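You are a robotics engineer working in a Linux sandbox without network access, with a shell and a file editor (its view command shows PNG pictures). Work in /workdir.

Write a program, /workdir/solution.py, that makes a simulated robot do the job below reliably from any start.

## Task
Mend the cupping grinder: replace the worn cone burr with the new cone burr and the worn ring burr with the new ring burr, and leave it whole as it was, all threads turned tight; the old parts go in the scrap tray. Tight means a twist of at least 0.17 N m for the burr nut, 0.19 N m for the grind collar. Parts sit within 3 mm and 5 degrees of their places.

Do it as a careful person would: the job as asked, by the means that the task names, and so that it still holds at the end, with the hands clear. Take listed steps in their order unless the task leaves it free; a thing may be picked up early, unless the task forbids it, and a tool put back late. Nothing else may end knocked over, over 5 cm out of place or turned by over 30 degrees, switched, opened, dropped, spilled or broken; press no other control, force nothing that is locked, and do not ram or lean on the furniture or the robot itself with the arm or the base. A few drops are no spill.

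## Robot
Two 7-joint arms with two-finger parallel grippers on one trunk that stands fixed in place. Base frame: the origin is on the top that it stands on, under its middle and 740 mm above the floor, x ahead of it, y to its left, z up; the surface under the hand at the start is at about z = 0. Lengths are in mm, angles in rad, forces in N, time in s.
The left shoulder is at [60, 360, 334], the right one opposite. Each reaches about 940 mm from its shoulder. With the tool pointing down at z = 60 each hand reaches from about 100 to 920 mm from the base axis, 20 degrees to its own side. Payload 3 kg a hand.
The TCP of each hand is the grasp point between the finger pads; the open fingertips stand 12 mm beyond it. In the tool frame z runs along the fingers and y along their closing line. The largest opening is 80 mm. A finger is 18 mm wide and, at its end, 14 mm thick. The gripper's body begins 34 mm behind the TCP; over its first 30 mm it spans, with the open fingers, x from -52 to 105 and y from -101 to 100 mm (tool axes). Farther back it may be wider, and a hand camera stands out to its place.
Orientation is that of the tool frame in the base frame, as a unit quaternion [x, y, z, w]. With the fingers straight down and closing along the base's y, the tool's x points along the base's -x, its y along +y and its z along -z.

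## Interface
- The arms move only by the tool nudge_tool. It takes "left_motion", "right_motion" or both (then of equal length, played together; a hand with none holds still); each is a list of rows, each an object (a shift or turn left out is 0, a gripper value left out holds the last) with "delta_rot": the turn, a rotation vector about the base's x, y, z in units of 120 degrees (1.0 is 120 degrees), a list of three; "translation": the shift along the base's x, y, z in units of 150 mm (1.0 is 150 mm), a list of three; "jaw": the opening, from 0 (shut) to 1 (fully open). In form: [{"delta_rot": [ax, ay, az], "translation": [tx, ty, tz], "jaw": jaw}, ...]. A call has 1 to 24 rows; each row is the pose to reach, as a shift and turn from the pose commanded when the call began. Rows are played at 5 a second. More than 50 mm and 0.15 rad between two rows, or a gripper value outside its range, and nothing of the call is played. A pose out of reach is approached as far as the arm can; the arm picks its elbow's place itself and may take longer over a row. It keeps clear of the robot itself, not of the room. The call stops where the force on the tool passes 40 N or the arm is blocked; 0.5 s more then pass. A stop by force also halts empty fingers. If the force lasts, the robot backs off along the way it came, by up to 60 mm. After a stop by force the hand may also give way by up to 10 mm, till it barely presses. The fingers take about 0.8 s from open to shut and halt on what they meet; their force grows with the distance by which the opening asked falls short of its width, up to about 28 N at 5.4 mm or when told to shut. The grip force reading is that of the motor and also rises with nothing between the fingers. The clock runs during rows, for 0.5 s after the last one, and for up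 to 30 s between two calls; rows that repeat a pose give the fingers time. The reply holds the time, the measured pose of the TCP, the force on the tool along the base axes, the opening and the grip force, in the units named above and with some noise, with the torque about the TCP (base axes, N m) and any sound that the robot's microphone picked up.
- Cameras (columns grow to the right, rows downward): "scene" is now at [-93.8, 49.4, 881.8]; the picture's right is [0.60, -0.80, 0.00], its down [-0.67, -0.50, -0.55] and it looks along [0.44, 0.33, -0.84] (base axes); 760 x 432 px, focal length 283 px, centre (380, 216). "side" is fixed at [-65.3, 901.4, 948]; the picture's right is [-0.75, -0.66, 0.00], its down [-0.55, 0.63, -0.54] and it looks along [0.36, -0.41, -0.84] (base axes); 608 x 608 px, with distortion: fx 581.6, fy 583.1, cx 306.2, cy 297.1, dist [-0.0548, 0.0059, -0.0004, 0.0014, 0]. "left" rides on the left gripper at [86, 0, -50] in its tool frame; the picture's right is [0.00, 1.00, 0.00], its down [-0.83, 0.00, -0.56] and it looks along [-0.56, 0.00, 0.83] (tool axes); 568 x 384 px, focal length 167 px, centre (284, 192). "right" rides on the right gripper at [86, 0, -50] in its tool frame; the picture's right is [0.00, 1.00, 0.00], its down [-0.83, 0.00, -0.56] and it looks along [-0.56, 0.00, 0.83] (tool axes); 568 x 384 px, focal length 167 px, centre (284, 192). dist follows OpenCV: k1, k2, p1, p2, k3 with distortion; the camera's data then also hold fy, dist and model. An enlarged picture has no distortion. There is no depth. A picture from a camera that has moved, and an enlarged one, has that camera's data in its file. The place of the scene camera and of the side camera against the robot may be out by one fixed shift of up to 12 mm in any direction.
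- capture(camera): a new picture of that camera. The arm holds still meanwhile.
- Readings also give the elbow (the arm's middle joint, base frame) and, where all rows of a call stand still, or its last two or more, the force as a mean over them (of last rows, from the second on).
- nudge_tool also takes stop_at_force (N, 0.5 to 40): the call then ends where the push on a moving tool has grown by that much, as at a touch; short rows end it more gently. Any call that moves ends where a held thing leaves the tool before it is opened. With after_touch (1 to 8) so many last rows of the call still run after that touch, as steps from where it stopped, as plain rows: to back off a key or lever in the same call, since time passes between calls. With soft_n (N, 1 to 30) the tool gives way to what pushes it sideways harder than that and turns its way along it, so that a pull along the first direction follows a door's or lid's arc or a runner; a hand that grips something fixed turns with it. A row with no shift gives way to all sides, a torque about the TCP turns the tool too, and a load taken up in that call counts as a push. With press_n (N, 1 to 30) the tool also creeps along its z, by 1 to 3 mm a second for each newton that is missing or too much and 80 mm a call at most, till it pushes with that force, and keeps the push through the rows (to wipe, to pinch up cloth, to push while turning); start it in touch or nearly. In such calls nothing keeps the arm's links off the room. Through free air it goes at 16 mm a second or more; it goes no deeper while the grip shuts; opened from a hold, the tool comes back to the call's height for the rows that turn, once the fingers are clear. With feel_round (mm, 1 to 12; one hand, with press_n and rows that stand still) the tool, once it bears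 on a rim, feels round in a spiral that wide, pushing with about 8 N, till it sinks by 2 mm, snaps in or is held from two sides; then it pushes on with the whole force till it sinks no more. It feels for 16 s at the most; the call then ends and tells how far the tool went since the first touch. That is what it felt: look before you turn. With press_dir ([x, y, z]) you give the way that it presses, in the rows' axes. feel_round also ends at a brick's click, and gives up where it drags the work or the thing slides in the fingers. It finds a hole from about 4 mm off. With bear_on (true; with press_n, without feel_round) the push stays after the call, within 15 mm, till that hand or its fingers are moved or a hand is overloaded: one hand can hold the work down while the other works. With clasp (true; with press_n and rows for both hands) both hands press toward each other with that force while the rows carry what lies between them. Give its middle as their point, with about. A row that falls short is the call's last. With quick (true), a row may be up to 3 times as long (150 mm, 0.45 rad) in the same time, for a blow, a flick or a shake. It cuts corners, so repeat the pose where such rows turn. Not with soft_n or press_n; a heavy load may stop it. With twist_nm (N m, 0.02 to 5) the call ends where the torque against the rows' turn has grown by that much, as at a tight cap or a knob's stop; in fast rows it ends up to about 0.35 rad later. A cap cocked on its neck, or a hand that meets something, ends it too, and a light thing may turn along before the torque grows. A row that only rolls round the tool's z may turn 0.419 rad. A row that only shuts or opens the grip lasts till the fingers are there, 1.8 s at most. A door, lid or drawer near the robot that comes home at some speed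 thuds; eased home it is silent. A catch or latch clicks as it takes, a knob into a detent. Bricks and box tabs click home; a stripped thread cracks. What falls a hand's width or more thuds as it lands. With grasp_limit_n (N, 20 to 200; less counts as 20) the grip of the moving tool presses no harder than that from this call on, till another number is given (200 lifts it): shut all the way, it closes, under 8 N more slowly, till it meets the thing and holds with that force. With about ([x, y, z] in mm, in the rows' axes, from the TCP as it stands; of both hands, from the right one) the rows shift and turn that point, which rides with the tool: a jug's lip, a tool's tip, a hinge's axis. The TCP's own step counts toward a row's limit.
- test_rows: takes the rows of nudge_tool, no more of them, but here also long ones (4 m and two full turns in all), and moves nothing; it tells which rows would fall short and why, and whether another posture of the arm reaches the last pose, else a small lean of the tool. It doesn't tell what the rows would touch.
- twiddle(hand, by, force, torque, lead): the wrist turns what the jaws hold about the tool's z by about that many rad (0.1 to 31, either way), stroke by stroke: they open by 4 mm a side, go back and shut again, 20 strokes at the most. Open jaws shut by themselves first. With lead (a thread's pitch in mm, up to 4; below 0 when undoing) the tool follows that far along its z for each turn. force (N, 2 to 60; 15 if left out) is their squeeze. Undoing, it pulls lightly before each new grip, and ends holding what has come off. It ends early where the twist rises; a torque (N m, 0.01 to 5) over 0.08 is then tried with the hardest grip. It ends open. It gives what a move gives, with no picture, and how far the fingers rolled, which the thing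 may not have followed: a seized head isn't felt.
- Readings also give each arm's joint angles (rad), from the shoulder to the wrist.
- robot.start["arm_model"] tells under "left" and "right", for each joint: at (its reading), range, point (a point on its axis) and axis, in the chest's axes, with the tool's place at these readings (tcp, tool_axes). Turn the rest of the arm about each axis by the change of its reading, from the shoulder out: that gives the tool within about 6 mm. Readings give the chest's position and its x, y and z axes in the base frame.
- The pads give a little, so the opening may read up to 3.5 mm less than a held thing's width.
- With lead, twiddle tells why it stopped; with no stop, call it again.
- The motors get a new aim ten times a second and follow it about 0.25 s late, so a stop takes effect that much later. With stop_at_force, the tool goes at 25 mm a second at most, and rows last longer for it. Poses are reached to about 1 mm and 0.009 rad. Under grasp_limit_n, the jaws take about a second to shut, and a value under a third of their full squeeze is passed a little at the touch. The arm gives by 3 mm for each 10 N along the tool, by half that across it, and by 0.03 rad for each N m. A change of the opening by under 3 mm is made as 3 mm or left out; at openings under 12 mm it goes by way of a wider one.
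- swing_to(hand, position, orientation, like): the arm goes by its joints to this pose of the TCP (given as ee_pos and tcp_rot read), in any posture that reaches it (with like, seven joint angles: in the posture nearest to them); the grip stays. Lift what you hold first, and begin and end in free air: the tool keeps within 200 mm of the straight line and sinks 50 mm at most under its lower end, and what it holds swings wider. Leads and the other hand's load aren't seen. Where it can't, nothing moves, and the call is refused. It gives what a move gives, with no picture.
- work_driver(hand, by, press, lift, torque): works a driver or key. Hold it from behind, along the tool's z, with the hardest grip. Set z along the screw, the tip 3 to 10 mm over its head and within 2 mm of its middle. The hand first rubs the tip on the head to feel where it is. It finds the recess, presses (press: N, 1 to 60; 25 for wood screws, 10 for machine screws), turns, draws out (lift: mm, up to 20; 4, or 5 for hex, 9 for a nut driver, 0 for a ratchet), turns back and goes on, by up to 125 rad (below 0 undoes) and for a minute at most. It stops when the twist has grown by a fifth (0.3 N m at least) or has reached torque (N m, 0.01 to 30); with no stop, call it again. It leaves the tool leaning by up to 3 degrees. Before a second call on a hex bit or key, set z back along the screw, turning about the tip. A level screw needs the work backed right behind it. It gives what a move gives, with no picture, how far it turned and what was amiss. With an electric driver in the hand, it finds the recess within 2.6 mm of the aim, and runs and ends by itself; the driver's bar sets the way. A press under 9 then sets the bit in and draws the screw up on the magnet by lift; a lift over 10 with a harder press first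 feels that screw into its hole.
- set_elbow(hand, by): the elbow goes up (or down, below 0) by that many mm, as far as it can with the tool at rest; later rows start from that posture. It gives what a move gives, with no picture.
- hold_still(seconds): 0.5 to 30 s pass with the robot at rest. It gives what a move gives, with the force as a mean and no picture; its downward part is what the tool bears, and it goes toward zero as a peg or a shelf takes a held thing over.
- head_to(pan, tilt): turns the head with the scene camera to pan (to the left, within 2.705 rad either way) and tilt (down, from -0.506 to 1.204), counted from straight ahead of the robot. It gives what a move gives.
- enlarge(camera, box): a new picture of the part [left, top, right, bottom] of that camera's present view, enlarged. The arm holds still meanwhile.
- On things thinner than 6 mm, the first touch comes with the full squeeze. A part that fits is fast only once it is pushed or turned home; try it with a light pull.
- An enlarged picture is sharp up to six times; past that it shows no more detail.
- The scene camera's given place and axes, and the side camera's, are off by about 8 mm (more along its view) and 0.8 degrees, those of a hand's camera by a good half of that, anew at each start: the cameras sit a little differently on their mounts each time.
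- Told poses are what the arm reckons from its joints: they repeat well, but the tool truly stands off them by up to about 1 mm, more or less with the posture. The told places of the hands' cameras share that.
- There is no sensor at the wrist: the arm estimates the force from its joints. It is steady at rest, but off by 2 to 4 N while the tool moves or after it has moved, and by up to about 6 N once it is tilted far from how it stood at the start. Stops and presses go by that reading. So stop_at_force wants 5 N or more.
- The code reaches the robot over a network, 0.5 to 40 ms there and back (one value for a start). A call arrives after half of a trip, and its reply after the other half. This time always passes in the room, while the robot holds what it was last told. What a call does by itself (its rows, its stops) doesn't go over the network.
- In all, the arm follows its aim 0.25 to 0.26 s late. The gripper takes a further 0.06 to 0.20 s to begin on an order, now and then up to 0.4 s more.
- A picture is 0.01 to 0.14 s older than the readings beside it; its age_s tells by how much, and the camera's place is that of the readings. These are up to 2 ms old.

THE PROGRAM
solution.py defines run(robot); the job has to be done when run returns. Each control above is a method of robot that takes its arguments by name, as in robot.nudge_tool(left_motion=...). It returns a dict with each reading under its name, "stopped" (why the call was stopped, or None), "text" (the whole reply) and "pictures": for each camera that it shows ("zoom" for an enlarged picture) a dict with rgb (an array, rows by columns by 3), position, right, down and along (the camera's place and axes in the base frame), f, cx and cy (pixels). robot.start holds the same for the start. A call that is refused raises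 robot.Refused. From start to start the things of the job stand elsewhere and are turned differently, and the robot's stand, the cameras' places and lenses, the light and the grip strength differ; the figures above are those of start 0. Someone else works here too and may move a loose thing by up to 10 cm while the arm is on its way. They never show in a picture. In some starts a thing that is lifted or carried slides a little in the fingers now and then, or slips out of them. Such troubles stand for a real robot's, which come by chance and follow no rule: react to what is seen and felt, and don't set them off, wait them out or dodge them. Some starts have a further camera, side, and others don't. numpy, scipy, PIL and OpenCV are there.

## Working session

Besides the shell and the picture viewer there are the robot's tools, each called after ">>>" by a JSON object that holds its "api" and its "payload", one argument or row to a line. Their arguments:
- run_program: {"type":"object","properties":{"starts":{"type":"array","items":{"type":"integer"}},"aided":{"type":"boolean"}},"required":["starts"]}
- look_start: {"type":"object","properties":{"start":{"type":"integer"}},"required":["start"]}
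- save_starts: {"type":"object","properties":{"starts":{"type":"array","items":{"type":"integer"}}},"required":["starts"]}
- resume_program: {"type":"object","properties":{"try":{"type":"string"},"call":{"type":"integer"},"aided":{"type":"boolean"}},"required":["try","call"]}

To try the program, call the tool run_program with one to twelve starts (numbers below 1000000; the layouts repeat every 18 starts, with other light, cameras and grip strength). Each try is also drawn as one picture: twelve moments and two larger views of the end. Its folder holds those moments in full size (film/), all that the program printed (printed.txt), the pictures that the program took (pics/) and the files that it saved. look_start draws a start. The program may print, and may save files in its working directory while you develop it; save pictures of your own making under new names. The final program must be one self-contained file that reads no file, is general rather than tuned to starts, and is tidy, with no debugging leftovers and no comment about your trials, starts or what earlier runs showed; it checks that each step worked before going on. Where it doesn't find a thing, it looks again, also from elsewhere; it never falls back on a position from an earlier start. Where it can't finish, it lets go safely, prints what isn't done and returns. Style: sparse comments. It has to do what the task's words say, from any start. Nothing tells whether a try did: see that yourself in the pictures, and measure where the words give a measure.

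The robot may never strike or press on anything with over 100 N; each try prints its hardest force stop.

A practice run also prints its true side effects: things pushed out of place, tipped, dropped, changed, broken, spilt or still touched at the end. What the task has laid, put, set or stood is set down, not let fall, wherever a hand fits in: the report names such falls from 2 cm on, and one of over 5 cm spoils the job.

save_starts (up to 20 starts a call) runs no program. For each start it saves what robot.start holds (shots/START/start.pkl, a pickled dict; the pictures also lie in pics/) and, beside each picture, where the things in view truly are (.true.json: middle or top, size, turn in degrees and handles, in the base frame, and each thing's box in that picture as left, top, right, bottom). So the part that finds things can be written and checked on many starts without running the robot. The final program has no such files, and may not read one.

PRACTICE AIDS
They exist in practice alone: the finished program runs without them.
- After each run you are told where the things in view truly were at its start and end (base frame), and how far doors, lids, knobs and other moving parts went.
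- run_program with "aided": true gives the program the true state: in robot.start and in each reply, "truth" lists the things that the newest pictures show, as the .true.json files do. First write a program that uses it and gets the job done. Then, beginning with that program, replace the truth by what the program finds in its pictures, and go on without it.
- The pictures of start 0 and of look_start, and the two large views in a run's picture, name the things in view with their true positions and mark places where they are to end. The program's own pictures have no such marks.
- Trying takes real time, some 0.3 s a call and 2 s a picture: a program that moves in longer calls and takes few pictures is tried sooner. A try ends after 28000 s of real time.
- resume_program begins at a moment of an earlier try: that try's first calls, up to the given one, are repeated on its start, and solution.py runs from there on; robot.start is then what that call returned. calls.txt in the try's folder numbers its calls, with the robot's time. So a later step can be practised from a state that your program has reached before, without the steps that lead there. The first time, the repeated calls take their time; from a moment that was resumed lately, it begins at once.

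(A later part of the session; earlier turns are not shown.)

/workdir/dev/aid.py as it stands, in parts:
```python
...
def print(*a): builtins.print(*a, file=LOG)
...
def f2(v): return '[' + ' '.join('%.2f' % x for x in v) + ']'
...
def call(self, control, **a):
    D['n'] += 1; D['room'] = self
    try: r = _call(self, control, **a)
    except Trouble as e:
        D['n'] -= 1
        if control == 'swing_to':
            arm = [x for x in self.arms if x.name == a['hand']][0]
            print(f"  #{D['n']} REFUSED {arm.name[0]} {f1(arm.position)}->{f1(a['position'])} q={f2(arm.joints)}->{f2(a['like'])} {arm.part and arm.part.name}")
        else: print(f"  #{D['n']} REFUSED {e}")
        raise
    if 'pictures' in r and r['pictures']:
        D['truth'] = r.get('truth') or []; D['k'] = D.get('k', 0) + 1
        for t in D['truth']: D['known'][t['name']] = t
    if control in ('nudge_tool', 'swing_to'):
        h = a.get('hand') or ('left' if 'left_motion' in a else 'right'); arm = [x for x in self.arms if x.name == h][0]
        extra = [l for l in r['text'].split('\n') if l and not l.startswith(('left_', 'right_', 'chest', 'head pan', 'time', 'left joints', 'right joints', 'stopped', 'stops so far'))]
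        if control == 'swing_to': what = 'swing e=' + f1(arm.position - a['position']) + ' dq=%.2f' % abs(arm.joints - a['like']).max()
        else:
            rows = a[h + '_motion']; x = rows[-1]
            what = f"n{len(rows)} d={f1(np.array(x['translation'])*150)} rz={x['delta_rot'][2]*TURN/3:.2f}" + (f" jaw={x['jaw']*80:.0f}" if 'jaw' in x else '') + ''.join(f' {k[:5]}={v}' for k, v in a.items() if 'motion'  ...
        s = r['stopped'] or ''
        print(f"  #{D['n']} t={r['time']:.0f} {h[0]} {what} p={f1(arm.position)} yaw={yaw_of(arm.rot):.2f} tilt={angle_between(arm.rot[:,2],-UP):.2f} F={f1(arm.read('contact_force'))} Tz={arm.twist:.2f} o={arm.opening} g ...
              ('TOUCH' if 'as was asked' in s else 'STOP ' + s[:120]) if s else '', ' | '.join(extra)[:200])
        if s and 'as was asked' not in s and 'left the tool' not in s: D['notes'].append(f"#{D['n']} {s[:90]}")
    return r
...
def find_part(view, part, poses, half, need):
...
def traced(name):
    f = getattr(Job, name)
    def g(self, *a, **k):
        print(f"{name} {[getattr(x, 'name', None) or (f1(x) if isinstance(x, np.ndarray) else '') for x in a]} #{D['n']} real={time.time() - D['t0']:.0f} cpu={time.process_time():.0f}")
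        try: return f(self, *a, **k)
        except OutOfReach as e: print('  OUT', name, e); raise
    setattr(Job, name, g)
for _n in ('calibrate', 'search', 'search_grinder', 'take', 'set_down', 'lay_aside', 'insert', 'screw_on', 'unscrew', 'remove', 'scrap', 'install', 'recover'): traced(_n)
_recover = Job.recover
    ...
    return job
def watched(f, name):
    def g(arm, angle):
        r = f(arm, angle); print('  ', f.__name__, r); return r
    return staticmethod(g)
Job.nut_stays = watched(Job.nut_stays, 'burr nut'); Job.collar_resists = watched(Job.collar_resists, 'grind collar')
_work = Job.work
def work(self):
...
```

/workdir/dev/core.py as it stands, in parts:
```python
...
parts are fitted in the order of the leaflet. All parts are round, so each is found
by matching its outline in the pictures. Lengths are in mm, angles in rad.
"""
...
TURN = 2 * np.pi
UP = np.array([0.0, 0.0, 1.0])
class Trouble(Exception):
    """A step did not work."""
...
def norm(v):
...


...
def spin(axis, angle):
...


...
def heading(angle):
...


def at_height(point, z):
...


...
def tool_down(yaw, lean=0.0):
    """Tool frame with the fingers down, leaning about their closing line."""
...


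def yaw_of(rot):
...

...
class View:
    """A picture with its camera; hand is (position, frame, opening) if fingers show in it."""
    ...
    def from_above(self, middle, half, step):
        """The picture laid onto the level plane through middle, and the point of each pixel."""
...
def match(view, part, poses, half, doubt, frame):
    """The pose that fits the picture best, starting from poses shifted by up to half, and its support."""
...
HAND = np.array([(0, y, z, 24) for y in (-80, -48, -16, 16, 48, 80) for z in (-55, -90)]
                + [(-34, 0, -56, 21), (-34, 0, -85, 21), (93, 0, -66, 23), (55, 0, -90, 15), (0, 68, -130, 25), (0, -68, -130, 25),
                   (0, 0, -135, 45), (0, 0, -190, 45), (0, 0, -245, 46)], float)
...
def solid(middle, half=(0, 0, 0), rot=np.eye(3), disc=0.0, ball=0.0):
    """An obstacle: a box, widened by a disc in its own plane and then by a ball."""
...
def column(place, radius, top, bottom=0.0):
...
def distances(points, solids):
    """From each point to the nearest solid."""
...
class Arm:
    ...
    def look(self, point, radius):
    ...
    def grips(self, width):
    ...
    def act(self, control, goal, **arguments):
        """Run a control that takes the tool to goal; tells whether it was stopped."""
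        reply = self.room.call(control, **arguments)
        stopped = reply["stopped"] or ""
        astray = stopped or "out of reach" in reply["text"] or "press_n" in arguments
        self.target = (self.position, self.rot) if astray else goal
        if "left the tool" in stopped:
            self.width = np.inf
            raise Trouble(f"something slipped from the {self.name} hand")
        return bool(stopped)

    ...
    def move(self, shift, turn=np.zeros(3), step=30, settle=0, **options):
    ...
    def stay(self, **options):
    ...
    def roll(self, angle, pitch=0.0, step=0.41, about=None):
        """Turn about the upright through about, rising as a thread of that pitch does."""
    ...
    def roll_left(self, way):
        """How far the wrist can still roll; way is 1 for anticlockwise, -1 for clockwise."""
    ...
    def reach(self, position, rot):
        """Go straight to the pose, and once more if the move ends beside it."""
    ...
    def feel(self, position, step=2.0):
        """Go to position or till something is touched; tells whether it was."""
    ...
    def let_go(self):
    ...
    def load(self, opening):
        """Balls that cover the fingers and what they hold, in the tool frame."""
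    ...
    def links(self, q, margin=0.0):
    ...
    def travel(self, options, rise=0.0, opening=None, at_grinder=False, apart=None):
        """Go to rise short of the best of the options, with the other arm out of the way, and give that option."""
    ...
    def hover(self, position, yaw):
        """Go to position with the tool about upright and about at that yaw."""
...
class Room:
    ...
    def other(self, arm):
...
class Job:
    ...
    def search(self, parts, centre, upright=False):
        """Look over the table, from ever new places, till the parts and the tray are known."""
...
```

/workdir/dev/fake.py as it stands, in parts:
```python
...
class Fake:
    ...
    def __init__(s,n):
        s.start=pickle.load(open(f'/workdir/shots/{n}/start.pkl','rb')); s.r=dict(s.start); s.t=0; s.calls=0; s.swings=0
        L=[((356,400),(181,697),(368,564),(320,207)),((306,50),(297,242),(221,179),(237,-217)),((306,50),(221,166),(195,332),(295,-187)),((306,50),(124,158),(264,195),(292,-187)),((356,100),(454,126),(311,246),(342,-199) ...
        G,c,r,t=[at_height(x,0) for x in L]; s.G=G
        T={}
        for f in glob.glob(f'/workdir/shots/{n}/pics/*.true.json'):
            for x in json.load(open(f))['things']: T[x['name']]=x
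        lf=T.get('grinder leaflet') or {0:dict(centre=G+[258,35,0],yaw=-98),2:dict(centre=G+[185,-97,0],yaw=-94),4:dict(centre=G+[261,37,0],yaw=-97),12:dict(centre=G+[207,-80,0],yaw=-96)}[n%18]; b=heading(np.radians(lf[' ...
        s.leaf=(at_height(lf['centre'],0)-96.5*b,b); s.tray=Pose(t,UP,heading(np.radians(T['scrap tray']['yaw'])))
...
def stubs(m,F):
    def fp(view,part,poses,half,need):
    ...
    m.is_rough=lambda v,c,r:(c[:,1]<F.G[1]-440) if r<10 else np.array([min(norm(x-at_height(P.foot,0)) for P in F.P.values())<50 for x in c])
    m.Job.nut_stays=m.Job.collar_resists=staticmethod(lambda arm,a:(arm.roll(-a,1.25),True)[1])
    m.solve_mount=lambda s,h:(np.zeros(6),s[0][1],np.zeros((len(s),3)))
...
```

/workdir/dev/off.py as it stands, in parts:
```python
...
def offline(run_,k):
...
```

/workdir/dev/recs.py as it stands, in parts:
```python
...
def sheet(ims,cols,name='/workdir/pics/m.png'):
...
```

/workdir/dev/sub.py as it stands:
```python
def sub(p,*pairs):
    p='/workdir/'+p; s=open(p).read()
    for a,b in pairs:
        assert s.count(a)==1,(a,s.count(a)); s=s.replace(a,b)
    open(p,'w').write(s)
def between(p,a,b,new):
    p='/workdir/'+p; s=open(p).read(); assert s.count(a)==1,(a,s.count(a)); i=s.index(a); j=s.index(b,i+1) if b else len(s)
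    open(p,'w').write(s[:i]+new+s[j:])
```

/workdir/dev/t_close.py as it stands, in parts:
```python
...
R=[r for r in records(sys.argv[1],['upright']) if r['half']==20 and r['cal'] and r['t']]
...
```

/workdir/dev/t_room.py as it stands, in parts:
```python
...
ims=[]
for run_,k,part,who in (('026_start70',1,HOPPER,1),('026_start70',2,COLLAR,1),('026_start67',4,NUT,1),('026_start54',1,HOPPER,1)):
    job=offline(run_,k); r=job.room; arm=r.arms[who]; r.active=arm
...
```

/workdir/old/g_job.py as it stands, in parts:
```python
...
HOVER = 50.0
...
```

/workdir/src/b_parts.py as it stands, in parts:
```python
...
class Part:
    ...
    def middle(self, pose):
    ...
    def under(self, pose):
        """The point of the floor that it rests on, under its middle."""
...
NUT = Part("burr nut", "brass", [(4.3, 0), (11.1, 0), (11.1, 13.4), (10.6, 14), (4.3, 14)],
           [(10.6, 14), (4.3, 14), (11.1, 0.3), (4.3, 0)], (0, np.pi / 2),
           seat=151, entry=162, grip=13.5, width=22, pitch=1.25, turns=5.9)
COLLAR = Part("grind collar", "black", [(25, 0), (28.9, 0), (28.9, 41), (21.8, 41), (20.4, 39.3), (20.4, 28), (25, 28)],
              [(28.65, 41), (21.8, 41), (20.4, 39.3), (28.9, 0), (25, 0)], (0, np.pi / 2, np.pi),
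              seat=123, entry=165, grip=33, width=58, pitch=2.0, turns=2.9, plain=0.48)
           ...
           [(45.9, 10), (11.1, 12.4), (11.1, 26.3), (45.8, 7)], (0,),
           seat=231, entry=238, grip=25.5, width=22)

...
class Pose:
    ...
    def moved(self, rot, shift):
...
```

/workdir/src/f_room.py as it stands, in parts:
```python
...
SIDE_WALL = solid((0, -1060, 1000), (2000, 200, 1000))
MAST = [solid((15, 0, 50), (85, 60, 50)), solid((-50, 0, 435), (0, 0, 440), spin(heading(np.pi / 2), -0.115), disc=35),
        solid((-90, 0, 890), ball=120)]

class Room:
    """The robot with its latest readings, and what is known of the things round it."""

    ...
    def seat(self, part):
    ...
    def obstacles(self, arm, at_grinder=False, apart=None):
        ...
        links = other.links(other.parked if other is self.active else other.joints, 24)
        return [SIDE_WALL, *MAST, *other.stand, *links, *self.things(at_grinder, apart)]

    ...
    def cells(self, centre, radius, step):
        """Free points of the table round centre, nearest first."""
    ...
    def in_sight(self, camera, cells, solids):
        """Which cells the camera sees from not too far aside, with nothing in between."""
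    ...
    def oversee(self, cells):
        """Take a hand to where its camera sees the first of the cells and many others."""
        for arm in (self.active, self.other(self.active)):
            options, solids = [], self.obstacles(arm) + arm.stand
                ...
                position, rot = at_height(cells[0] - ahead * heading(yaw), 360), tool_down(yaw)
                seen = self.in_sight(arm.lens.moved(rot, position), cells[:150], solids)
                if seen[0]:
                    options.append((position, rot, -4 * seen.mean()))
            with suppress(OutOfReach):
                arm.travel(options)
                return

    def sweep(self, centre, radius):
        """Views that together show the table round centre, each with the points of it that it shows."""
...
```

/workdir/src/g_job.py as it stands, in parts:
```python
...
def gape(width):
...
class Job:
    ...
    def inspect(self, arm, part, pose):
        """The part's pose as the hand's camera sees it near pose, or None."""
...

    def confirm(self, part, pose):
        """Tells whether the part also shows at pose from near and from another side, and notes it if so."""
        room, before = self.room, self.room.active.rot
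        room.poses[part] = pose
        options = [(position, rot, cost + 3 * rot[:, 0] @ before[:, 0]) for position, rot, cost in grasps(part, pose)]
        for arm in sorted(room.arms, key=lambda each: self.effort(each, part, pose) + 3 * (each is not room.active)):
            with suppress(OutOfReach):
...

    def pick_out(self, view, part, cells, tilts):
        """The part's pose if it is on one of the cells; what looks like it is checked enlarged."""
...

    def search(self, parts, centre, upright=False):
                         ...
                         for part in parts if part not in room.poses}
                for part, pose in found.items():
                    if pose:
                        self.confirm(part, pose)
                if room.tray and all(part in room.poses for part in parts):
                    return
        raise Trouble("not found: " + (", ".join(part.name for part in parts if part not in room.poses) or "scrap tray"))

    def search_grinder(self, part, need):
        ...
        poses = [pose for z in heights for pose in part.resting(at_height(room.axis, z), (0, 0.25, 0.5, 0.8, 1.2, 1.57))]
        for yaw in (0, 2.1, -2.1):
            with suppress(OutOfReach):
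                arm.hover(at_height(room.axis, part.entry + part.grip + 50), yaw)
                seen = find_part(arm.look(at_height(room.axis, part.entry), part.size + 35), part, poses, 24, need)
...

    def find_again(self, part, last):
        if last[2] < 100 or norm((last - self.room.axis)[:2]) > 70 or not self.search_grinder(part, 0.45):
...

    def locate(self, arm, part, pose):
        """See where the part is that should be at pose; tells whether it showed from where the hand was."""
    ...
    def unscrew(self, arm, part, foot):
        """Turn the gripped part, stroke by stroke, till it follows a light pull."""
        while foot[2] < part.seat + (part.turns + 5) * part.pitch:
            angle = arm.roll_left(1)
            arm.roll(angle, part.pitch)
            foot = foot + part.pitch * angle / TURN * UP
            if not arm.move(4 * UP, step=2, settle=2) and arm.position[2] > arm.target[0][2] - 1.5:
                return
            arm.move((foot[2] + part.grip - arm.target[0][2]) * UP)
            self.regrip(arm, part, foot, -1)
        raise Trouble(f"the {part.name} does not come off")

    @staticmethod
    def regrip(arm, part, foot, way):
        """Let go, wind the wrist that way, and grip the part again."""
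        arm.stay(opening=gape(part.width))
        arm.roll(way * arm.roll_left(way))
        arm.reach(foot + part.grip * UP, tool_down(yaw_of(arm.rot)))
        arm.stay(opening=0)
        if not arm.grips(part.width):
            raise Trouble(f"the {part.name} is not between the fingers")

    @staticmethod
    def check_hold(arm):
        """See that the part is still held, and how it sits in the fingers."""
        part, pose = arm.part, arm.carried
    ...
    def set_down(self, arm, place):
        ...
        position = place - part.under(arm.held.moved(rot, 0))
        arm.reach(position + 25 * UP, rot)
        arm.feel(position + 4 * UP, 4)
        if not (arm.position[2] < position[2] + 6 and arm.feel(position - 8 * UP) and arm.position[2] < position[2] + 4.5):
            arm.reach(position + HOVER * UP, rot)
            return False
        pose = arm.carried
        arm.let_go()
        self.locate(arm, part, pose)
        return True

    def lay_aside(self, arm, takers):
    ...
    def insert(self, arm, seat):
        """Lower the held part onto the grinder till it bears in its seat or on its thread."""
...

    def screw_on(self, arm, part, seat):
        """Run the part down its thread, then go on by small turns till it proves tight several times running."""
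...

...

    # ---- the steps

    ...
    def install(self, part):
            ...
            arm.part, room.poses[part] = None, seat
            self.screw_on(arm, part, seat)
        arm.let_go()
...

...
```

```bash
cd /workdir/dev; grep -h "out of reach" ../runs/02[68]*/log.txt | sed 's/F=.*m=/m=/; s/.* p=/p=/; s/left hand out of reach, approached as far as the arm can: row [0-9]* (row [0-9]*://' | cut -c1-150 | sort | uniq | awk '!s[substr($0,1,12)]++' ; cat > t_keep.py <<'E'
from off import *
import re
J=offline('028_start85',5); r=J.room; a=r.arms[0]; o=r.arms[1]
seen=set()
for l in open('/workdir/runs/028_start85/log.txt'):
    if 'out of reach' in l and ' l ' in l:
        p=np.array([float(x) for x in re.search(r' p=\[([^]]*)',l).group(1).split()]); yaw=float(re.search(r'yaw=([-0-9.]+)',l).group(1))
        k=(*np.round(p/3),round(yaw,1))
        if k in seen: continue
        seen.add(k); R=tool_down(yaw); c=p+HAND[:,:3]@R.T
        g=distances(c,o.stand)-HAND[:,3]; g2=distances(c,o.links(o.parked))-HAND[:,3]
        print(p,yaw,'stand',g.min().round(),HAND[g.argmin()],c[g.argmin()]-o.base,'links',g2.min().round(),HAND[g2.argmin()],l[l.index('(row'):][:60].strip())
E
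python3 t_keep.py
```

```text
p=[100.0 485.5 33.6] yaw=-2.36 tilt=0.30 m=0.21   the arm would meet the robot's body; short by 5.0 mm and 0.0 rad)
p=[100.3 485.5 34.6] yaw=-2.36 tilt=0.30 m=0.21   the arm would meet the robot's body; short by 6.0 mm and 0.0 rad)
p=[159.5 -235.4 126.2] yaw=-1.82 tilt=0.01 m=1.02   the arm would meet the other arm; short by 13.0 mm and 0.0 rad)
p=[159.9 -235.6 88.7] yaw=-1.82 tilt=0.01 m=1.02   the arm would meet the robot's body; short by 4.0 mm and 0.0 rad)
p=[161.6 -241.4 64.5] yaw=-2.88 tilt=0.01 m=1.06   the arm would meet the robot's body; short by 11.0 mm and 0.0 rad)
p=[161.7 -241.4 64.6] yaw=-2.88 tilt=0.01 m=1.06   the arm would meet the robot's body; short by 11.0 mm and 0.017 rad)
p=[161.8 -241.9 63.5] yaw=-2.88 tilt=0.01 m=1.06   the arm would meet the robot's body; short by 10.0 mm and 0.0 rad)
p=[161.9 -241.8 64.9] yaw=-2.88 tilt=0.01 m=1.06   the arm would meet the robot's body; short by 11.0 mm and 0.0 rad)
p=[162.0 -241.3 64.1] yaw=-2.88 tilt=0.00 m=1.06   the arm would meet the robot's body; short by 11.0 mm and 0.0 rad)
p=[162.1 -240.1 59.9] yaw=-2.88 tilt=0.00 m=1.06   the arm would meet the robot's body; short by 7.0 mm and 0.0 rad)
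p=[162.2 -239.9 58.3] yaw=-2.88 tilt=0.00 m=1.06   the arm would meet the robot's body; short by 7.0 mm and 0.0 rad)
p=[162.2 -241.3 64.1] yaw=-2.88 tilt=0.00 m=1.06   the arm would meet the robot's body; short by 10.0 mm and 0.0 rad)
p=[162.4 -240.0 58.7] yaw=-2.88 tilt=0.00 m=1.06   the arm would meet the robot's body; short by 5.0 mm and 0.0 rad)
p=[162.9 -239.9 54.3] yaw=-2.88 tilt=0.00 m=1.06   the arm would meet the robot's body; short by 3.0 mm and 0.0 rad)
p=[163.0 -242.4 59.9] yaw=-2.88 tilt=0.00 m=1.07   the arm would meet the robot's body; short by 6.0 mm and 0.0 rad)
p=[163.1 -242.3 59.8] yaw=-2.88 tilt=0.00 m=1.07   the arm would meet the robot's body; short by 6.0 mm and 0.0 rad)
p=[163.3 -239.7 56.7] yaw=-2.88 tilt=0.00 m=1.06   the arm would meet the robot's body; short by 3.0 mm and 0.0 rad)
p=[163.4 -239.7 56.6] yaw=-2.88 tilt=0.00 m=1.06   the arm would meet the robot's body; short by 4.0 mm and 0.0 rad)
p=[163.6 -238.3 44.4] yaw=-2.88 tilt=0.00 m=1.06   the arm would meet the robot's body; short by 6.0 mm and 0.0 rad)
p=[163.9 -239.0 45.8] yaw=-2.88 tilt=0.00 m=1.06   the arm would meet the robot's body; short by 4.0 mm and 0.0 rad)
p=[164.0 -239.6 51.5] yaw=-2.88 tilt=0.00 m=1.06   the arm would meet the robot's body; short by 5.0 mm and 0.0 rad)
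p=[164.1 -238.9 46.5] yaw=-2.88 tilt=0.00 m=1.07   the arm would meet the robot's body; short by 4.0 mm and 0.0 rad)
p=[164.2 -239.3 50.3] yaw=-2.88 tilt=0.00 m=1.06   the arm would meet the robot's body; short by 4.0 mm and 0.0 rad)
p=[164.5 -238.6 50.2] yaw=-2.88 tilt=0.01 m=1.06   the arm would meet the robot's body; short by 4.0 mm and 0.0 rad)
p=[165.5 -238.7 44.8] yaw=-2.88 tilt=0.00 m=1.06   the arm would meet the robot's body; short by 5.0 mm and 0.0 rad)
p=[189.6 -229.5 77.8] yaw=1.69 tilt=0.00 m=0.47   the arm would meet the robot's body; short by 12.0 mm and 0.052 rad)
p=[198.2 332.3 30.2] yaw=-3.14 tilt=0.30 m=0.68  right hand out of reach, approached as far as the arm can: row 6 (row 6: the arm would meet the robot
p=[198.4 331.7 29.5] yaw=3.14 tilt=0.30 m=0.71  right hand out of reach, approached as far as the arm can: row 6 (row 6: the arm would meet the robot'
p=[198.5 331.3 30.1] yaw=3.14 tilt=0.30 m=0.72  right hand out of reach, approached as far as the arm can: row 6 (row 6: the arm would meet the robot'
p=[206.9 306.2 70.3] yaw=-2.57 tilt=0.43 m=0.59  right hand out of reach, approached as far as the arm can: row 1 (row 1: the arm would meet the robot
p=[207.0 306.5 70.5] yaw=-2.58 tilt=0.43 m=0.59  right hand out of reach, approached as far as the arm can: row 4 (row 4: the arm would meet the robot
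p=[207.1 240.0 117.0] yaw=1.31 tilt=0.00 m=0.38  right hand out of reach, approached as far as the arm can: row 1 (row 1: the arm would meet the robot
p=[207.2 239.9 117.0] yaw=1.31 tilt=0.00 m=0.38  right hand out of reach, approached as far as the arm can: row 1 (row 1: the arm would meet the robot
p=[284.3 344.2 360.8] yaw=-2.13 tilt=0.00 m=0.38  right hand out of reach, approached as far as the arm can: row 9 (row 9: the arm would meet the othe
p=[304.6 349.5 280.4] yaw=-1.46 tilt=0.00 m=0.35  right hand out of reach, approached as far as the arm can: row 2 (row 2: the arm would meet the othe
p=[323.5 -337.1 197.8] yaw=2.58 tilt=0.03 m=0.00  right hand out of reach, approached as far as the arm can: row 7 (row 7: the arm would meet the robo
[ 159.9 -235.7   88.8] -1.82 stand 33.0 [-34.   0. -56.  21.] [ 91.51  91.55 144.8 ] links 33.0 [   0.    0. -245.   46.] (row 3: the arm would meet the robot's body; short by 18.0 m
[ 159.5 -235.4  126.2] -1.82 stand 33.0 [-34.   0. -56.  21.] [ 91.11  91.85 182.2 ] links 14.0 [   0.    0. -245.   46.] (row 5: the arm would meet the other arm; short by 13.0 mm a
[ 162.1 -240.1   59.9] -2.88 stand 31.0 [  0.  80. -55.  24.] [122.79  42.82 114.9 ] links 50.0 [   0.    0. -245.   46.] (row 1: the arm would meet the robot's body; short by 7.0 mm
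[ 162.2 -239.9   58.3] -2.88 stand 31.0 [  0.  80. -55.  24.] [122.89  43.02 113.3 ] links 51.0 [   0.    0. -245.   46.] (row 1: the arm would meet the robot's body; short by 7.0 mm
[ 189.6 -229.5   77.8] 1.69 stand 32.0 [  0.  80. -55.  24.] [ 50.17 121.19 132.8 ] links 60.0 [   0.    0. -245.   46.] (row 1: the arm would meet the robot's body; short by 12.0 m
[ 189.6 -229.6   77.8] 1.69 stand 32.0 [  0.  80. -55.  24.] [ 50.17 121.09 132.8 ] links 60.0 [   0.    0. -245.   46.] (row 1: the arm would meet the robot's body; short by 4.0 mm
[ 164.2 -239.3   50.3] -2.88 stand 33.0 [  0.  80. -55.  24.] [124.89  43.62 105.3 ] links 57.0 [   0.    0. -245.   46.] (row 2: the arm would meet the robot's body; short by 4.0 mm
[ 162.2 -241.3   64.1] -2.88 stand 31.0 [  0.  80. -55.  24.] [122.89  41.62 119.1 ] links 47.0 [   0.    0. -245.   46.] (row 1: the arm would meet the robot's body; short by 10.0 m
[ 165.5 -238.7   44.8] -2.88 stand 31.0 [  0.  80. -55.  24.] [126.19  44.22  99.8 ] links 59.0 [   0.    0. -245.   46.] (row 4: the arm would meet the robot's body; short by 5.0 mm
[ 163.  -242.4   59.9] -2.88 stand 31.0 [  0.  80. -55.  24.] [123.69  40.52 114.9 ] links 50.0 [   0.    0. -245.   46.] (row 1: the arm would meet the robot's body; short by 6.0 mm
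[ 161.6 -241.4   64.5] -2.88 stand 30.0 [  0.  80. -55.  24.] [122.29  41.52 119.5 ] links 46.0 [   0.    0. -245.   46.] (row 1: the arm would meet the robot's body; short by 11.0 m
[ 162.2 -242.2   63.1] -2.88 stand 30.0 [  0.  80. -55.  24.] [122.89  40.72 118.1 ] links 47.0 [   0.    0. -245.   46.] (row 1: the arm would meet the robot's body; short by 11.0 m
[ 161.9 -241.8   64.9] -2.88 stand 30.0 [  0.  80. -55.  24.] [122.59  41.12 119.9 ] links 46.0 [   0.    0. -245.   46.] (row 1: the arm would meet the robot's body; short by 11.0 m
```

```bash
cd /workdir/dev; cat > t_keep.py <<'E'
from off import *
import re
for run_ in ('028_start83','028_start74','028_start88','028_start77','026_start56','026_start65','026_start59','026_start67','028_start72','028_start75','028_start73'):
    try: J=offline(run_,0)
    except Exception: continue
    r=J.room; seen=set(); low=[]
    for l in open(f'/workdir/runs/{run_}/log.txt'):
        m=re.match(r'  #(\d+) t=\d+ ([lr]) ',l)
        if not m: continue
        a=r.arms[m.group(2)=='r']; o=r.other(a)
        p=np.array([float(x) for x in re.search(r' p=\[([^]]*)',l).group(1).split()]); yaw=float(re.search(r'yaw=([-0-9.]+)',l).group(1)); tilt=float(re.search(r'tilt=([-0-9.]+)',l).group(1))
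        res=[]
        for lean in (tilt,-tilt):
            R=tool_down(yaw,lean); c=p+HAND[:,:3]@R.T
            g=[distances(c,x.stand)-HAND[:,3] for x in (a,o)]; k=int(g[1].min()<g[0].min()); g2=distances(c,o.links(o.parked))-HAND[:,3]
            res.append((g[k].min().round(),'other' if k else 'own',HAND[g[k].argmin()],(c[g[k].argmin()]-(o if k else a).base).round(),g2.min().round()))
        res=max(res,key=lambda x:x[0]); key=(*np.round(p/6),round(yaw,1))
        if key in seen: continue
        seen.add(key)
        if 'out of reach' in l: print(run_,m.group(1),p,yaw,tilt,'FAIL',*res,l[l.index('(row'):][:60].strip())
        elif res[0]<36 and tilt<0.9: print(run_,m.group(1),p,yaw,tilt,'ok',*res)
E
python3 t_keep.py
```

```text
028_start83 59 [109.6 497.4  92.1] -2.36 0.3 ok 34.0 own [-34.   0. -56.  21.] [ 38. 126. 156.] 708.0
028_start83 394 [108.8 493.1  73.1] -2.36 0.3 ok 28.0 own [-34.   0. -56.  21.] [ 38. 122. 137.] 712.0
028_start83 397 [102.8 488.1  46.3] -2.36 0.3 ok 21.0 own [-34.   0. -56.  21.] [ 32. 117. 110.] 719.0
028_start83 398 [100.3 485.5  34.6] -2.36 0.3 FAIL 17.0 own [-34.   0. -56.  21.] [ 29. 114.  98.] 720.0 (row 5: the arm would meet the robot's body; short by 6.0 mm
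028_start83 406 [100.4 498.1  72.8] -1.83 0.3 ok 28.0 own [-34.   0. -56.  21.] [ 36. 122. 136.] 737.0
028_start83 409 [ 99.2 490.3  46.3] -1.83 0.3 ok 21.0 own [-34.   0. -56.  21.] [ 35. 115. 110.] 738.0
028_start83 410 [ 97.8 483.6  25.9] -1.83 0.3 ok 11.0 own [-34.   0. -56.  21.] [ 34. 108.  89.] 738.0
028_start83 412 [ 97.4 483.1  75.5] -1.83 0.3 ok 14.0 own [-34.   0. -56.  21.] [ 33. 107. 139.] 722.0
028_start74 397 [203.9 331.2  47.4] 3.14 0.3 ok 35.0 other [-34.   0. -56.  21.] [128. -29. 111.] 66.0
028_start74 398 [198.5 331.3  30.1] 3.14 0.3 FAIL 24.0 other [-34.   0. -56.  21.] [123. -29.  94.] 68.0 (row 6: the arm would meet the robot's body; short by 5.0 mm
028_start74 411 [197.6 331.6  25.9] -2.88 0.5 ok 33.0 other [-34.   0. -56.  21.] [135. -29.  91.] 106.0
028_start74 415 [207.  306.5  70.5] -2.58 0.43 FAIL 28.0 other [  0. -80. -55.  24.] [124.  26. 120.] 71.0 (row 4: the arm would meet the robot's body; short by 8.0 mm
028_start77 60 [189.4 455.8  92.4] -0.0 0.3 ok 15.0 own [ 93.   0. -66.  23.] [ 60.  96. 183.] 634.0
028_start77 417 [174.9 455.4  46.9] -3.14 0.3 ok 29.0 own [  0.  80. -55.  24.] [131.  16.  99.] 651.0
028_start77 418 [168.6 455.8  25.5] -3.14 0.3 ok 15.0 own [  0.  80. -55.  24.] [125.  16.  78.] 658.0
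028_start77 420 [168.3 455.4  75.2] -3.14 0.3 ok 27.0 own [  0.  80. -55.  24.] [125.  16. 128.] 639.0
026_start56 399 [202.6 332.7  46.6] -3.14 0.3 ok 34.0 other [-34.   0. -56.  21.] [127. -27. 110.] 65.0
026_start56 400 [198.2 332.3  30.2] -3.14 0.3 FAIL 23.0 other [-34.   0. -56.  21.] [122. -28.  94.] 67.0 (row 6: the arm would meet the robot's body; short by 5.0 mm
026_start56 475 [197.7 333.1  25.8] -2.88 0.5 ok 33.0 other [-34.   0. -56.  21.] [135. -28.  91.] 106.0
026_start67 150 [ 120.2 -208.2   78.1] -1.84 0.01 ok 34.0 other [-34.   0. -56.  21.] [ 51. 119. 134.] 42.0
026_start67 153 [ 120.7 -208.1   54.3] -1.83 0.0 ok 34.0 other [-34.   0. -56.  21.] [ 52. 119. 110.] 56.0
026_start67 154 [ 120.7 -208.5   32.5] -1.84 0.01 ok 25.0 other [-34.   0. -56.  21.] [ 52. 119.  89.] 74.0
026_start67 262 [ 162.7 -239.4   77.8] -2.87 0.0 ok 32.0 other [  0.  80. -55.  24.] [124.  43. 133.] 39.0
026_start67 265 [ 162.8 -240.2   55. ] -2.88 0.0 ok 32.0 other [  0.  80. -55.  24.] [123.  42. 110.] 54.0
026_start67 273 [ 163.6 -238.3   44.4] -2.88 0.0 FAIL 29.0 other [  0.  80. -55.  24.] [124.  44.  99.] 58.0 (row 4: the arm would meet the robot's body; short by 6.0 mm
026_start67 279 [ 164.1 -238.9   46.5] -2.88 0.0 FAIL 30.0 other [  0.  80. -55.  24.] [125.  44. 102.] 57.0 (row 3: the arm would meet the robot's body; short by 4.0 mm
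026_start67 294 [ 164.5 -238.2   77.1] -1.84 0.0 ok 34.0 other [-34.   0. -56.  21.] [ 95.  89. 133.] 41.0
026_start67 296 [ 163.6 -237.8   53.4] -1.84 0.0 ok 34.0 other [-34.   0. -56.  21.] [ 95.  89. 109.] 56.0
026_start67 297 [ 163.8 -237.6   32.2] -1.84 0.0 ok 25.0 other [-34.   0. -56.  21.] [95. 89. 88.] 63.0
026_start67 474 [ 323.5 -337.1  197.8] 2.58 0.03 FAIL 128.0 own [  0.  80. -55.  24.] [222. -46. 253.] 596.0 (row 7: the arm would meet the robot's body; short by 10.0 m
028_start75 48 [124.3 159.2  94.4] 0.26 0.01 ok 31.0 other [  0.  80. -55.  24.] [  44. -123.  149.] 101.0
028_start75 257 [125.7 157.5  74.8] -2.88 0.0 ok 33.0 other [  0. -80. -55.  24.] [  45. -125.  130.] 111.0
```

```bash
cd /workdir/dev; cat > /tmp/ed.py <<'E'
import sys; sys.path.insert(0,'/workdir/dev')
from sub import *
between('src/f_room.py','MAST = ','class Room:','''MAST = [column((0, 0), 53, 70), solid((0, 0, 85), (74, 27, 21)), solid((-90, 0, 890), ball=120),
        solid((-50, 0, 490), (0, 0, 390), spin(heading(np.pi / 2), -0.115), disc=35)]


''')
sub('src/f_room.py',('''        return [SIDE_WALL, *MAST, *other.stand, *links,''','''        return [SIDE_WALL, *MAST, *other.stand, column(other.base, 107, 270, 80), *links,'''),
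('''        """Take a hand to where its camera sees the first of the cells and many others."""
''','''        """Take a hand to another place, where its camera sees the first of the cells and many others."""
        eye = self.active.camera.eye
'''),
('''                seen = self.in_sight(arm.lens.moved(rot, position), cells[:150], solids)
                if seen[0]:
''','''                camera = arm.lens.moved(rot, position)
                seen = self.in_sight(camera, cells[:150], solids)
                if seen[0] and norm(camera.eye - eye) > 100:
'''),
('''                arm.travel(options)
                return
''','''                arm.travel(options)
                return True
        return False
'''))
between('src/g_job.py','    def confirm(','    def pick_out(','''    def confirm(self, part, pose):
        """The part's pose if it also shows there from another side, or None."""
        seen = self.room.oversee(part.under(pose)[None]) and self.inspect(self.room.active, part, pose)
        return seen if seen and norm(part.middle(seen) - part.middle(pose)) < 14 else None

''')
sub('src/g_job.py',('''                for part, pose in found.items():
                    if pose:
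                        self.confirm(part, pose)
''','''                for part, pose in found.items():
                    pose = pose and self.confirm(part, pose)
                    if pose:
                        room.poses[part] = pose
'''))
between('src/g_job.py','''        for yaw in (0, 2.1, -2.1):
            with suppress(OutOfReach):
                arm.hover(at_height(room.axis, part.entry + part.grip + 50''','    def find_again(','''        earlier = []
        for yaw in (0, 1.6, 3.1, -1.6):
            with suppress(OutOfReach):
                arm.hover(at_height(room.axis, part.entry + part.grip + 50), yaw)
                seen = find_part(arm.look(at_height(room.axis, part.entry), part.size + 35), part, poses, 24, need)
                if seen and seen.on_grinder:
                    if any(norm(part.middle(seen) - part.middle(pose)) < 8 for pose in earlier):
                        room.poses[part] = seen
                        return True
                    earlier.append(seen)
        return False

''')
between('src/g_job.py','''        while foot[2] < part.seat + (part.turns + 5)''','''    @staticmethod
    def check_hold''','''        while foot[2] < part.seat + (part.turns + 5) * part.pitch:
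            angle = arm.roll_left(1)
            arm.roll(angle, part.pitch)
            foot = foot + part.pitch * angle / TURN * UP
            if not arm.move(4 * UP, step=2, settle=2) and arm.position[2] > arm.target[0][2] - 1.5:
                return
            arm.move((foot[2] + part.grip - arm.target[0][2]) * UP)
            self.regrip(arm, part, foot, -arm.roll_left(-1))
        raise Trouble(f"the {part.name} does not come off")

    @staticmethod
    def regrip(arm, part, foot, angle):
        """Let go, wind the wrist by that angle, and grip the part again round its middle."""
        if arm.opening < part.width + 7:
            arm.stay(opening=gape(part.width))
        if angle:
            arm.roll(angle)
        arm.reach(foot + part.grip * UP, tool_down(yaw_of(arm.rot)))
        arm.stay(opening=0)
        if not arm.grips(part.width):
            raise Trouble(f"the {part.name} is not between the fingers")

''')
between('src/g_job.py','    def screw_on(','    # ---- the steps','''    def screw_on(self, arm, part, foot):
        """Run the part down its thread to just short of its seat at foot, then tighten it."""
        ahead = (part.turns - 0.3) * TURN
        while ahead > 0.1:
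            angle = min(ahead, arm.roll_left(-1))
            arm.roll(-angle, part.pitch, about=foot)
            ahead -= angle
            self.regrip(arm, part, foot + part.pitch * (ahead / TURN + 0.5) * UP, arm.roll_left(1))
        if not (self.tighten_nut if part is NUT else self.tighten_collar)(arm, foot):
            raise Trouble(f"the {part.name} does not get tight")

    def tighten_nut(self, arm, foot):
        """Turn on till, three times running, the nut is so fast that its corners force the turning fingers apart."""
        proofs = 0
        for _ in range(11):
            openings = [arm.opening]
            for _ in range(8):
                arm.roll(-0.13)
                openings.append(arm.opening)
            proofs = proofs + 1 if min(np.ptp(openings[:5]), np.ptp(openings[4:])) > 0.25 else 0
            if proofs == 3:
                return True
            arm.roll(-2.5, NUT.pitch, 0.3)
            self.regrip(arm, NUT, foot, arm.roll_left(1))
        return False

    def tighten_collar(self, arm, foot):
        """Turn on till, twice running, the collar bears a lasting twist, told by what goes of it when the fingers open."""
        proofs = twist = 0
        for _ in range(55):
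            stopped = arm.roll(-0.15 if twist > 0.15 else -0.5, COLLAR.pitch, 0.1)
            loaded = arm.twist
            arm.stay(opening=gape(COLLAR.width))
            twist = np.inf if stopped else loaded - arm.twist
            proofs = proofs + 1 if twist > 0.26 else 0
            if proofs == 2:
                return True
            self.regrip(arm, COLLAR, foot, arm.roll_left(1) if arm.roll_left(-1) < 0.5 else 0)
        return False

''')
sub('src/g_job.py',('self.screw_on(arm, part, seat)','self.screw_on(arm, part, seat.foot)'),
('''        arm.reach(position + 25 * UP, rot)
        arm.feel(position + 4 * UP, 4)
        if not (arm.position[2] < position[2] + 6 and arm.feel(position - 8 * UP) and arm.position[2] < position[2] + 4.5):
            arm.reach(position + HOVER * UP, rot)
            return False
        pose = arm.carried
        arm.let_go()
        self.locate(arm, part, pose)
        return True
''','''        bears = False
        with suppress(OutOfReach):
            arm.reach(position + 25 * UP, rot)
            arm.feel(position + 4 * UP, 4)
            bears = arm.position[2] < position[2] + 6 and arm.feel(position - 8 * UP) and arm.position[2] < position[2] + 4.5
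        if bears:
            pose = arm.carried
            arm.let_go()
            self.locate(arm, part, pose)
        else:
            arm.failed.append((position, rot))
            arm.move(position + HOVER * UP - arm.target[0])
        return bears
'''))
sub('src/b_parts.py',('pitch=1.25, turns=5.9)','pitch=1.25, turns=5.9, plain=0.6)'),('grip=25.5, width=22)','grip=25.5, width=22, plain=0.6)'))
between('dev/aid.py','def watched(f, name):','_work = Job.work','')
sub('dev/aid.py',("'screw_on', 'unscrew',","'screw_on', 'tighten_nut', 'tighten_collar', 'confirm', 'unscrew',"),
("    setattr(Job, name, g)","    g.__name__ = name; setattr(Job, name, g)"),
(""" ' dq=%.2f' % abs(arm.joints - a['like']).max()""",""" ' dq=%.2f' % abs(arm.joints - a['like']).max() + ' q=' + f2(arm.joints)"""))
sub('dev/fake.py',("m.Job.nut_stays=m.Job.collar_resists=staticmethod(lambda arm,a:(arm.roll(-a,1.25),True)[1])","m.Job.tighten_nut=m.Job.tighten_collar=lambda self,arm,foot:(arm.roll(-3,1.25),True)[1]"))
E
python3 /tmp/ed.py; ./build.sh aid.py; export OMP_NUM_THREADS=1; python3 fake.py 13 2 & python3 fake.py 11 5; wait;  TIP=1 python3 fake.py 11 6 & TIP=1 python3 fake.py 3 4; wait
```

```text
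11 OK t=622 calls=448 swings=94 cpu=37 survey t=88 lr lid:r [216  20] hopper:r [336  60] collar:r [196 140] ring:r [421 -55] nut:r [ 276 -100] cone:r [ 412 -106] cone:lF nut:l ring:lL0.3F [416 400] ring:l collar:r hopper:r lid:r
13 OK t=632 calls=424 swings=98 cpu=46 survey t=67 lr lid:r [ 416 -290] hopper:r [256 190] collar:r [316 310] ring:l [ 127 -200] nut:r [276 -90] cone:r [ 150 -246] cone:lF nut:l ring:lF collar:r hopper:r lid:r
5 OK t=620 calls=433 swings=94 cpu=37 survey t=72 lr lid:l [216 -80] hopper:l [396 460] collar:l [376 -60] ring:l [ 388 -216] nut:l [396 260] cone:l [ 404 -265] cone:r nut:r ring:lL0.3F [396 260] ring:r collar:r hopper:l lid:l
2 OK t=625 calls=439 swings=97 cpu=44 survey t=67 lr lid:r [326 270] hopper:r [146 110] collar:r [446 250] ring:r [ 286 -208] nut:r [ 406 -330] cone:r [ 296 -157] cone:r nut:r ring:lL0.3F [ 146 -110] ring:l collar:l hopper:r lid:r
3 OutOfReach('the left arm cannot get there') t=404 calls=310 swings=70 cpu=37 survey t=67 lr lid:r [ 466 -210] hopper:r [ 406 -330] collar:r [146  10] ring:r [ 278 -205] nut:r [326 -70] cone:r [ 301 -159] cone:r RECOVER RECOVER RECOVER RECOVER RECOVER RECOVER
11 Trouble('no hand gets a good hold of the bean hopper') t=1420 calls=1238 swings=221 cpu=101 survey t=88 lr lid:r [216  20] hopper:r [336  60] collar:r [196 140] ring:r [421 -55] nut:r [ 276 -100] cone:r [ 412 -106] cone:lF nut:rL1.6 [ 276 -100] nut:rL0.9 [ 516 -160] nut:r ring:lL0.3F [416 400] ring:l collar:rL2.3F [ 276 -100] collar:rL0.8 [196 140] collar:r hopper:rL2.3F [336  60] hopper:rL2.3F [336  60] hopper:rL2.3F [336  60] hopper:rL2.3F [336  60] hopper:rL2.3F [336  60] hopper:rL2.3F [336  60] RECOVER hopper:rL2.3F [336  60] hopper:rL2.3F [336  60] hopper:rL2.3F [336  60] hopper:rL2.3F [336  60] hopper:rL2.3F [336  60] hopper:rL2.3F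 [336  60] RECOVER hopper:rL2.3F [336  60] hopper:rL2.3F [336  60] hopper:rL2.3F [336  60] hopper:rL2.3F [336  60] hopper:rL2.3F [336  60] hopper:rL2.3F [336  60] RECOVER hopper:rL2.3F [336  60] hopper:rL2.3F [336  60] hopper:rL2.3F [336  60] hopper:rL2.3F [336  60] hopper:rL2.3F [336  60] hopper:rL2.3F [336  60] RECOVER hopper:rL2.3F [336  60] hopper:rL2.3F [336  60] hopper:rL2.3F [336  60] hopper:rL2.3F [336  60] hopper:rL2.3F [336  60] hopper:rL2.3F [336  60] RECOVER hopper:rL2.3F [336  60] hopper:rL2.3F [336  60] hopper:rL2.3F [336  60] hopper:rL2.3F [336  60] hopper:rL2.3F [336  60] hopper:rL2.3F [336  60] RECOVER hopper:rL2.3F [336  60] hopper:rL2.3F [336  60] hopper:rL2.3F [336  60] hopper:rL2.3F [336  60] hopper:rL2.3F [336  60] hopper:rL2.3F [336  60]
6 OK t=732 calls=542 swings=116 cpu=46 survey t=65 lr lid:r [356 260] hopper:r [ 416 -300] collar:r [176  60] ring:l [ 211 -181] nut:l [ 356 -160] cone:l [ 229 -229] cone:lF nut:lL1.3 [ 356 -160] nut:lL1.1 [ 356 -160] nut:lL0.8 [ 356 -160] nut:l ring:l collar:rL2.3 [176 100] collar:rL1.1F [176 100] collar:r hopper:rL0.5 [176 120] hopper:r lid:r
4 Trouble('not found: grind collar') t=772 calls=591 swings=166 cpu=111 survey t=65 lr lid:r [156 100] hopper:r [216 -60] collar:r [ 536 -180] ring:l [ 350 -178] nut:l [436 280] cone:l [ 329 -226] cone:l nut:lL1.1 [436 280] nut:lL0.9 [436 280] nut:l ring:r
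```

```bash
cd /workdir/dev; grep -h -c 'slipped' ../runs/02[68]*/log.txt | tr '\n' ' '; grep -h 'slipped' ../runs/0{18,20,26,28}*/printed.txt | cut -c1-200; cat > t_wall.py <<'E'
from recs import *
ims=[]
for n,G in ((0,(356,400)),(13,(256,50)),(2,(306,50))):
    s=pickle.load(open(f'/workdir/shots/{n}/start.pkl','rb'))
    for cam in ('scene','side'):
        v=View(s['pictures'][cam]); im,pts=v.from_above(np.array([G[0],G[1]-150,0.]),750,3)
        im=np.uint8(255*(np.nan_to_num(im)/255)**0.7)[::-1,::-1][80:420].copy()
        for t in range(-400,501,100):
            k=int((750-t)/3)-80; cv2.line(im,(0,k),(500,k),(255,255,0) if t in(300,400) else (120,120,0)); cv2.putText(im,str(t),(2,k-2),0,.35,(255,255,0))
        for t in range(-800,601,200):
            k=int((600-t)/3); cv2.line(im,(k,0),(k,15),(255,255,0)); cv2.putText(im,str(t),(k,26),0,.35,(255,255,0))
        ims.append(im)
sheet(ims,2)
E
python3 t_wall.py
```

```text
2 0 0 0 0 0 0 0 0 0 0 0 0 0 0 0 0 0 1 0 1 0 0 0 FAILED Trouble('the new cone burr does not go on') 541 calls, real 1846 #175 something slipped from the left hand; #175 recover grind collar; #209 recover worn ring burr; #229 recover burr nut; #288 r
FAILED Trouble('the right arm met something') 395 calls, real 1097 #282 something slipped from the left hand; #282 recover burr nut; #382 stopped (right hand): the force on the tool passed its limit a
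FINISHED 517 calls, real 1182 #124 the grind collar has slipped; #124 recover grind collar; #456 stopped in row 4 (right hand): the force on the tool passed its limit at 40 N (the reading; #459 stoppe
```

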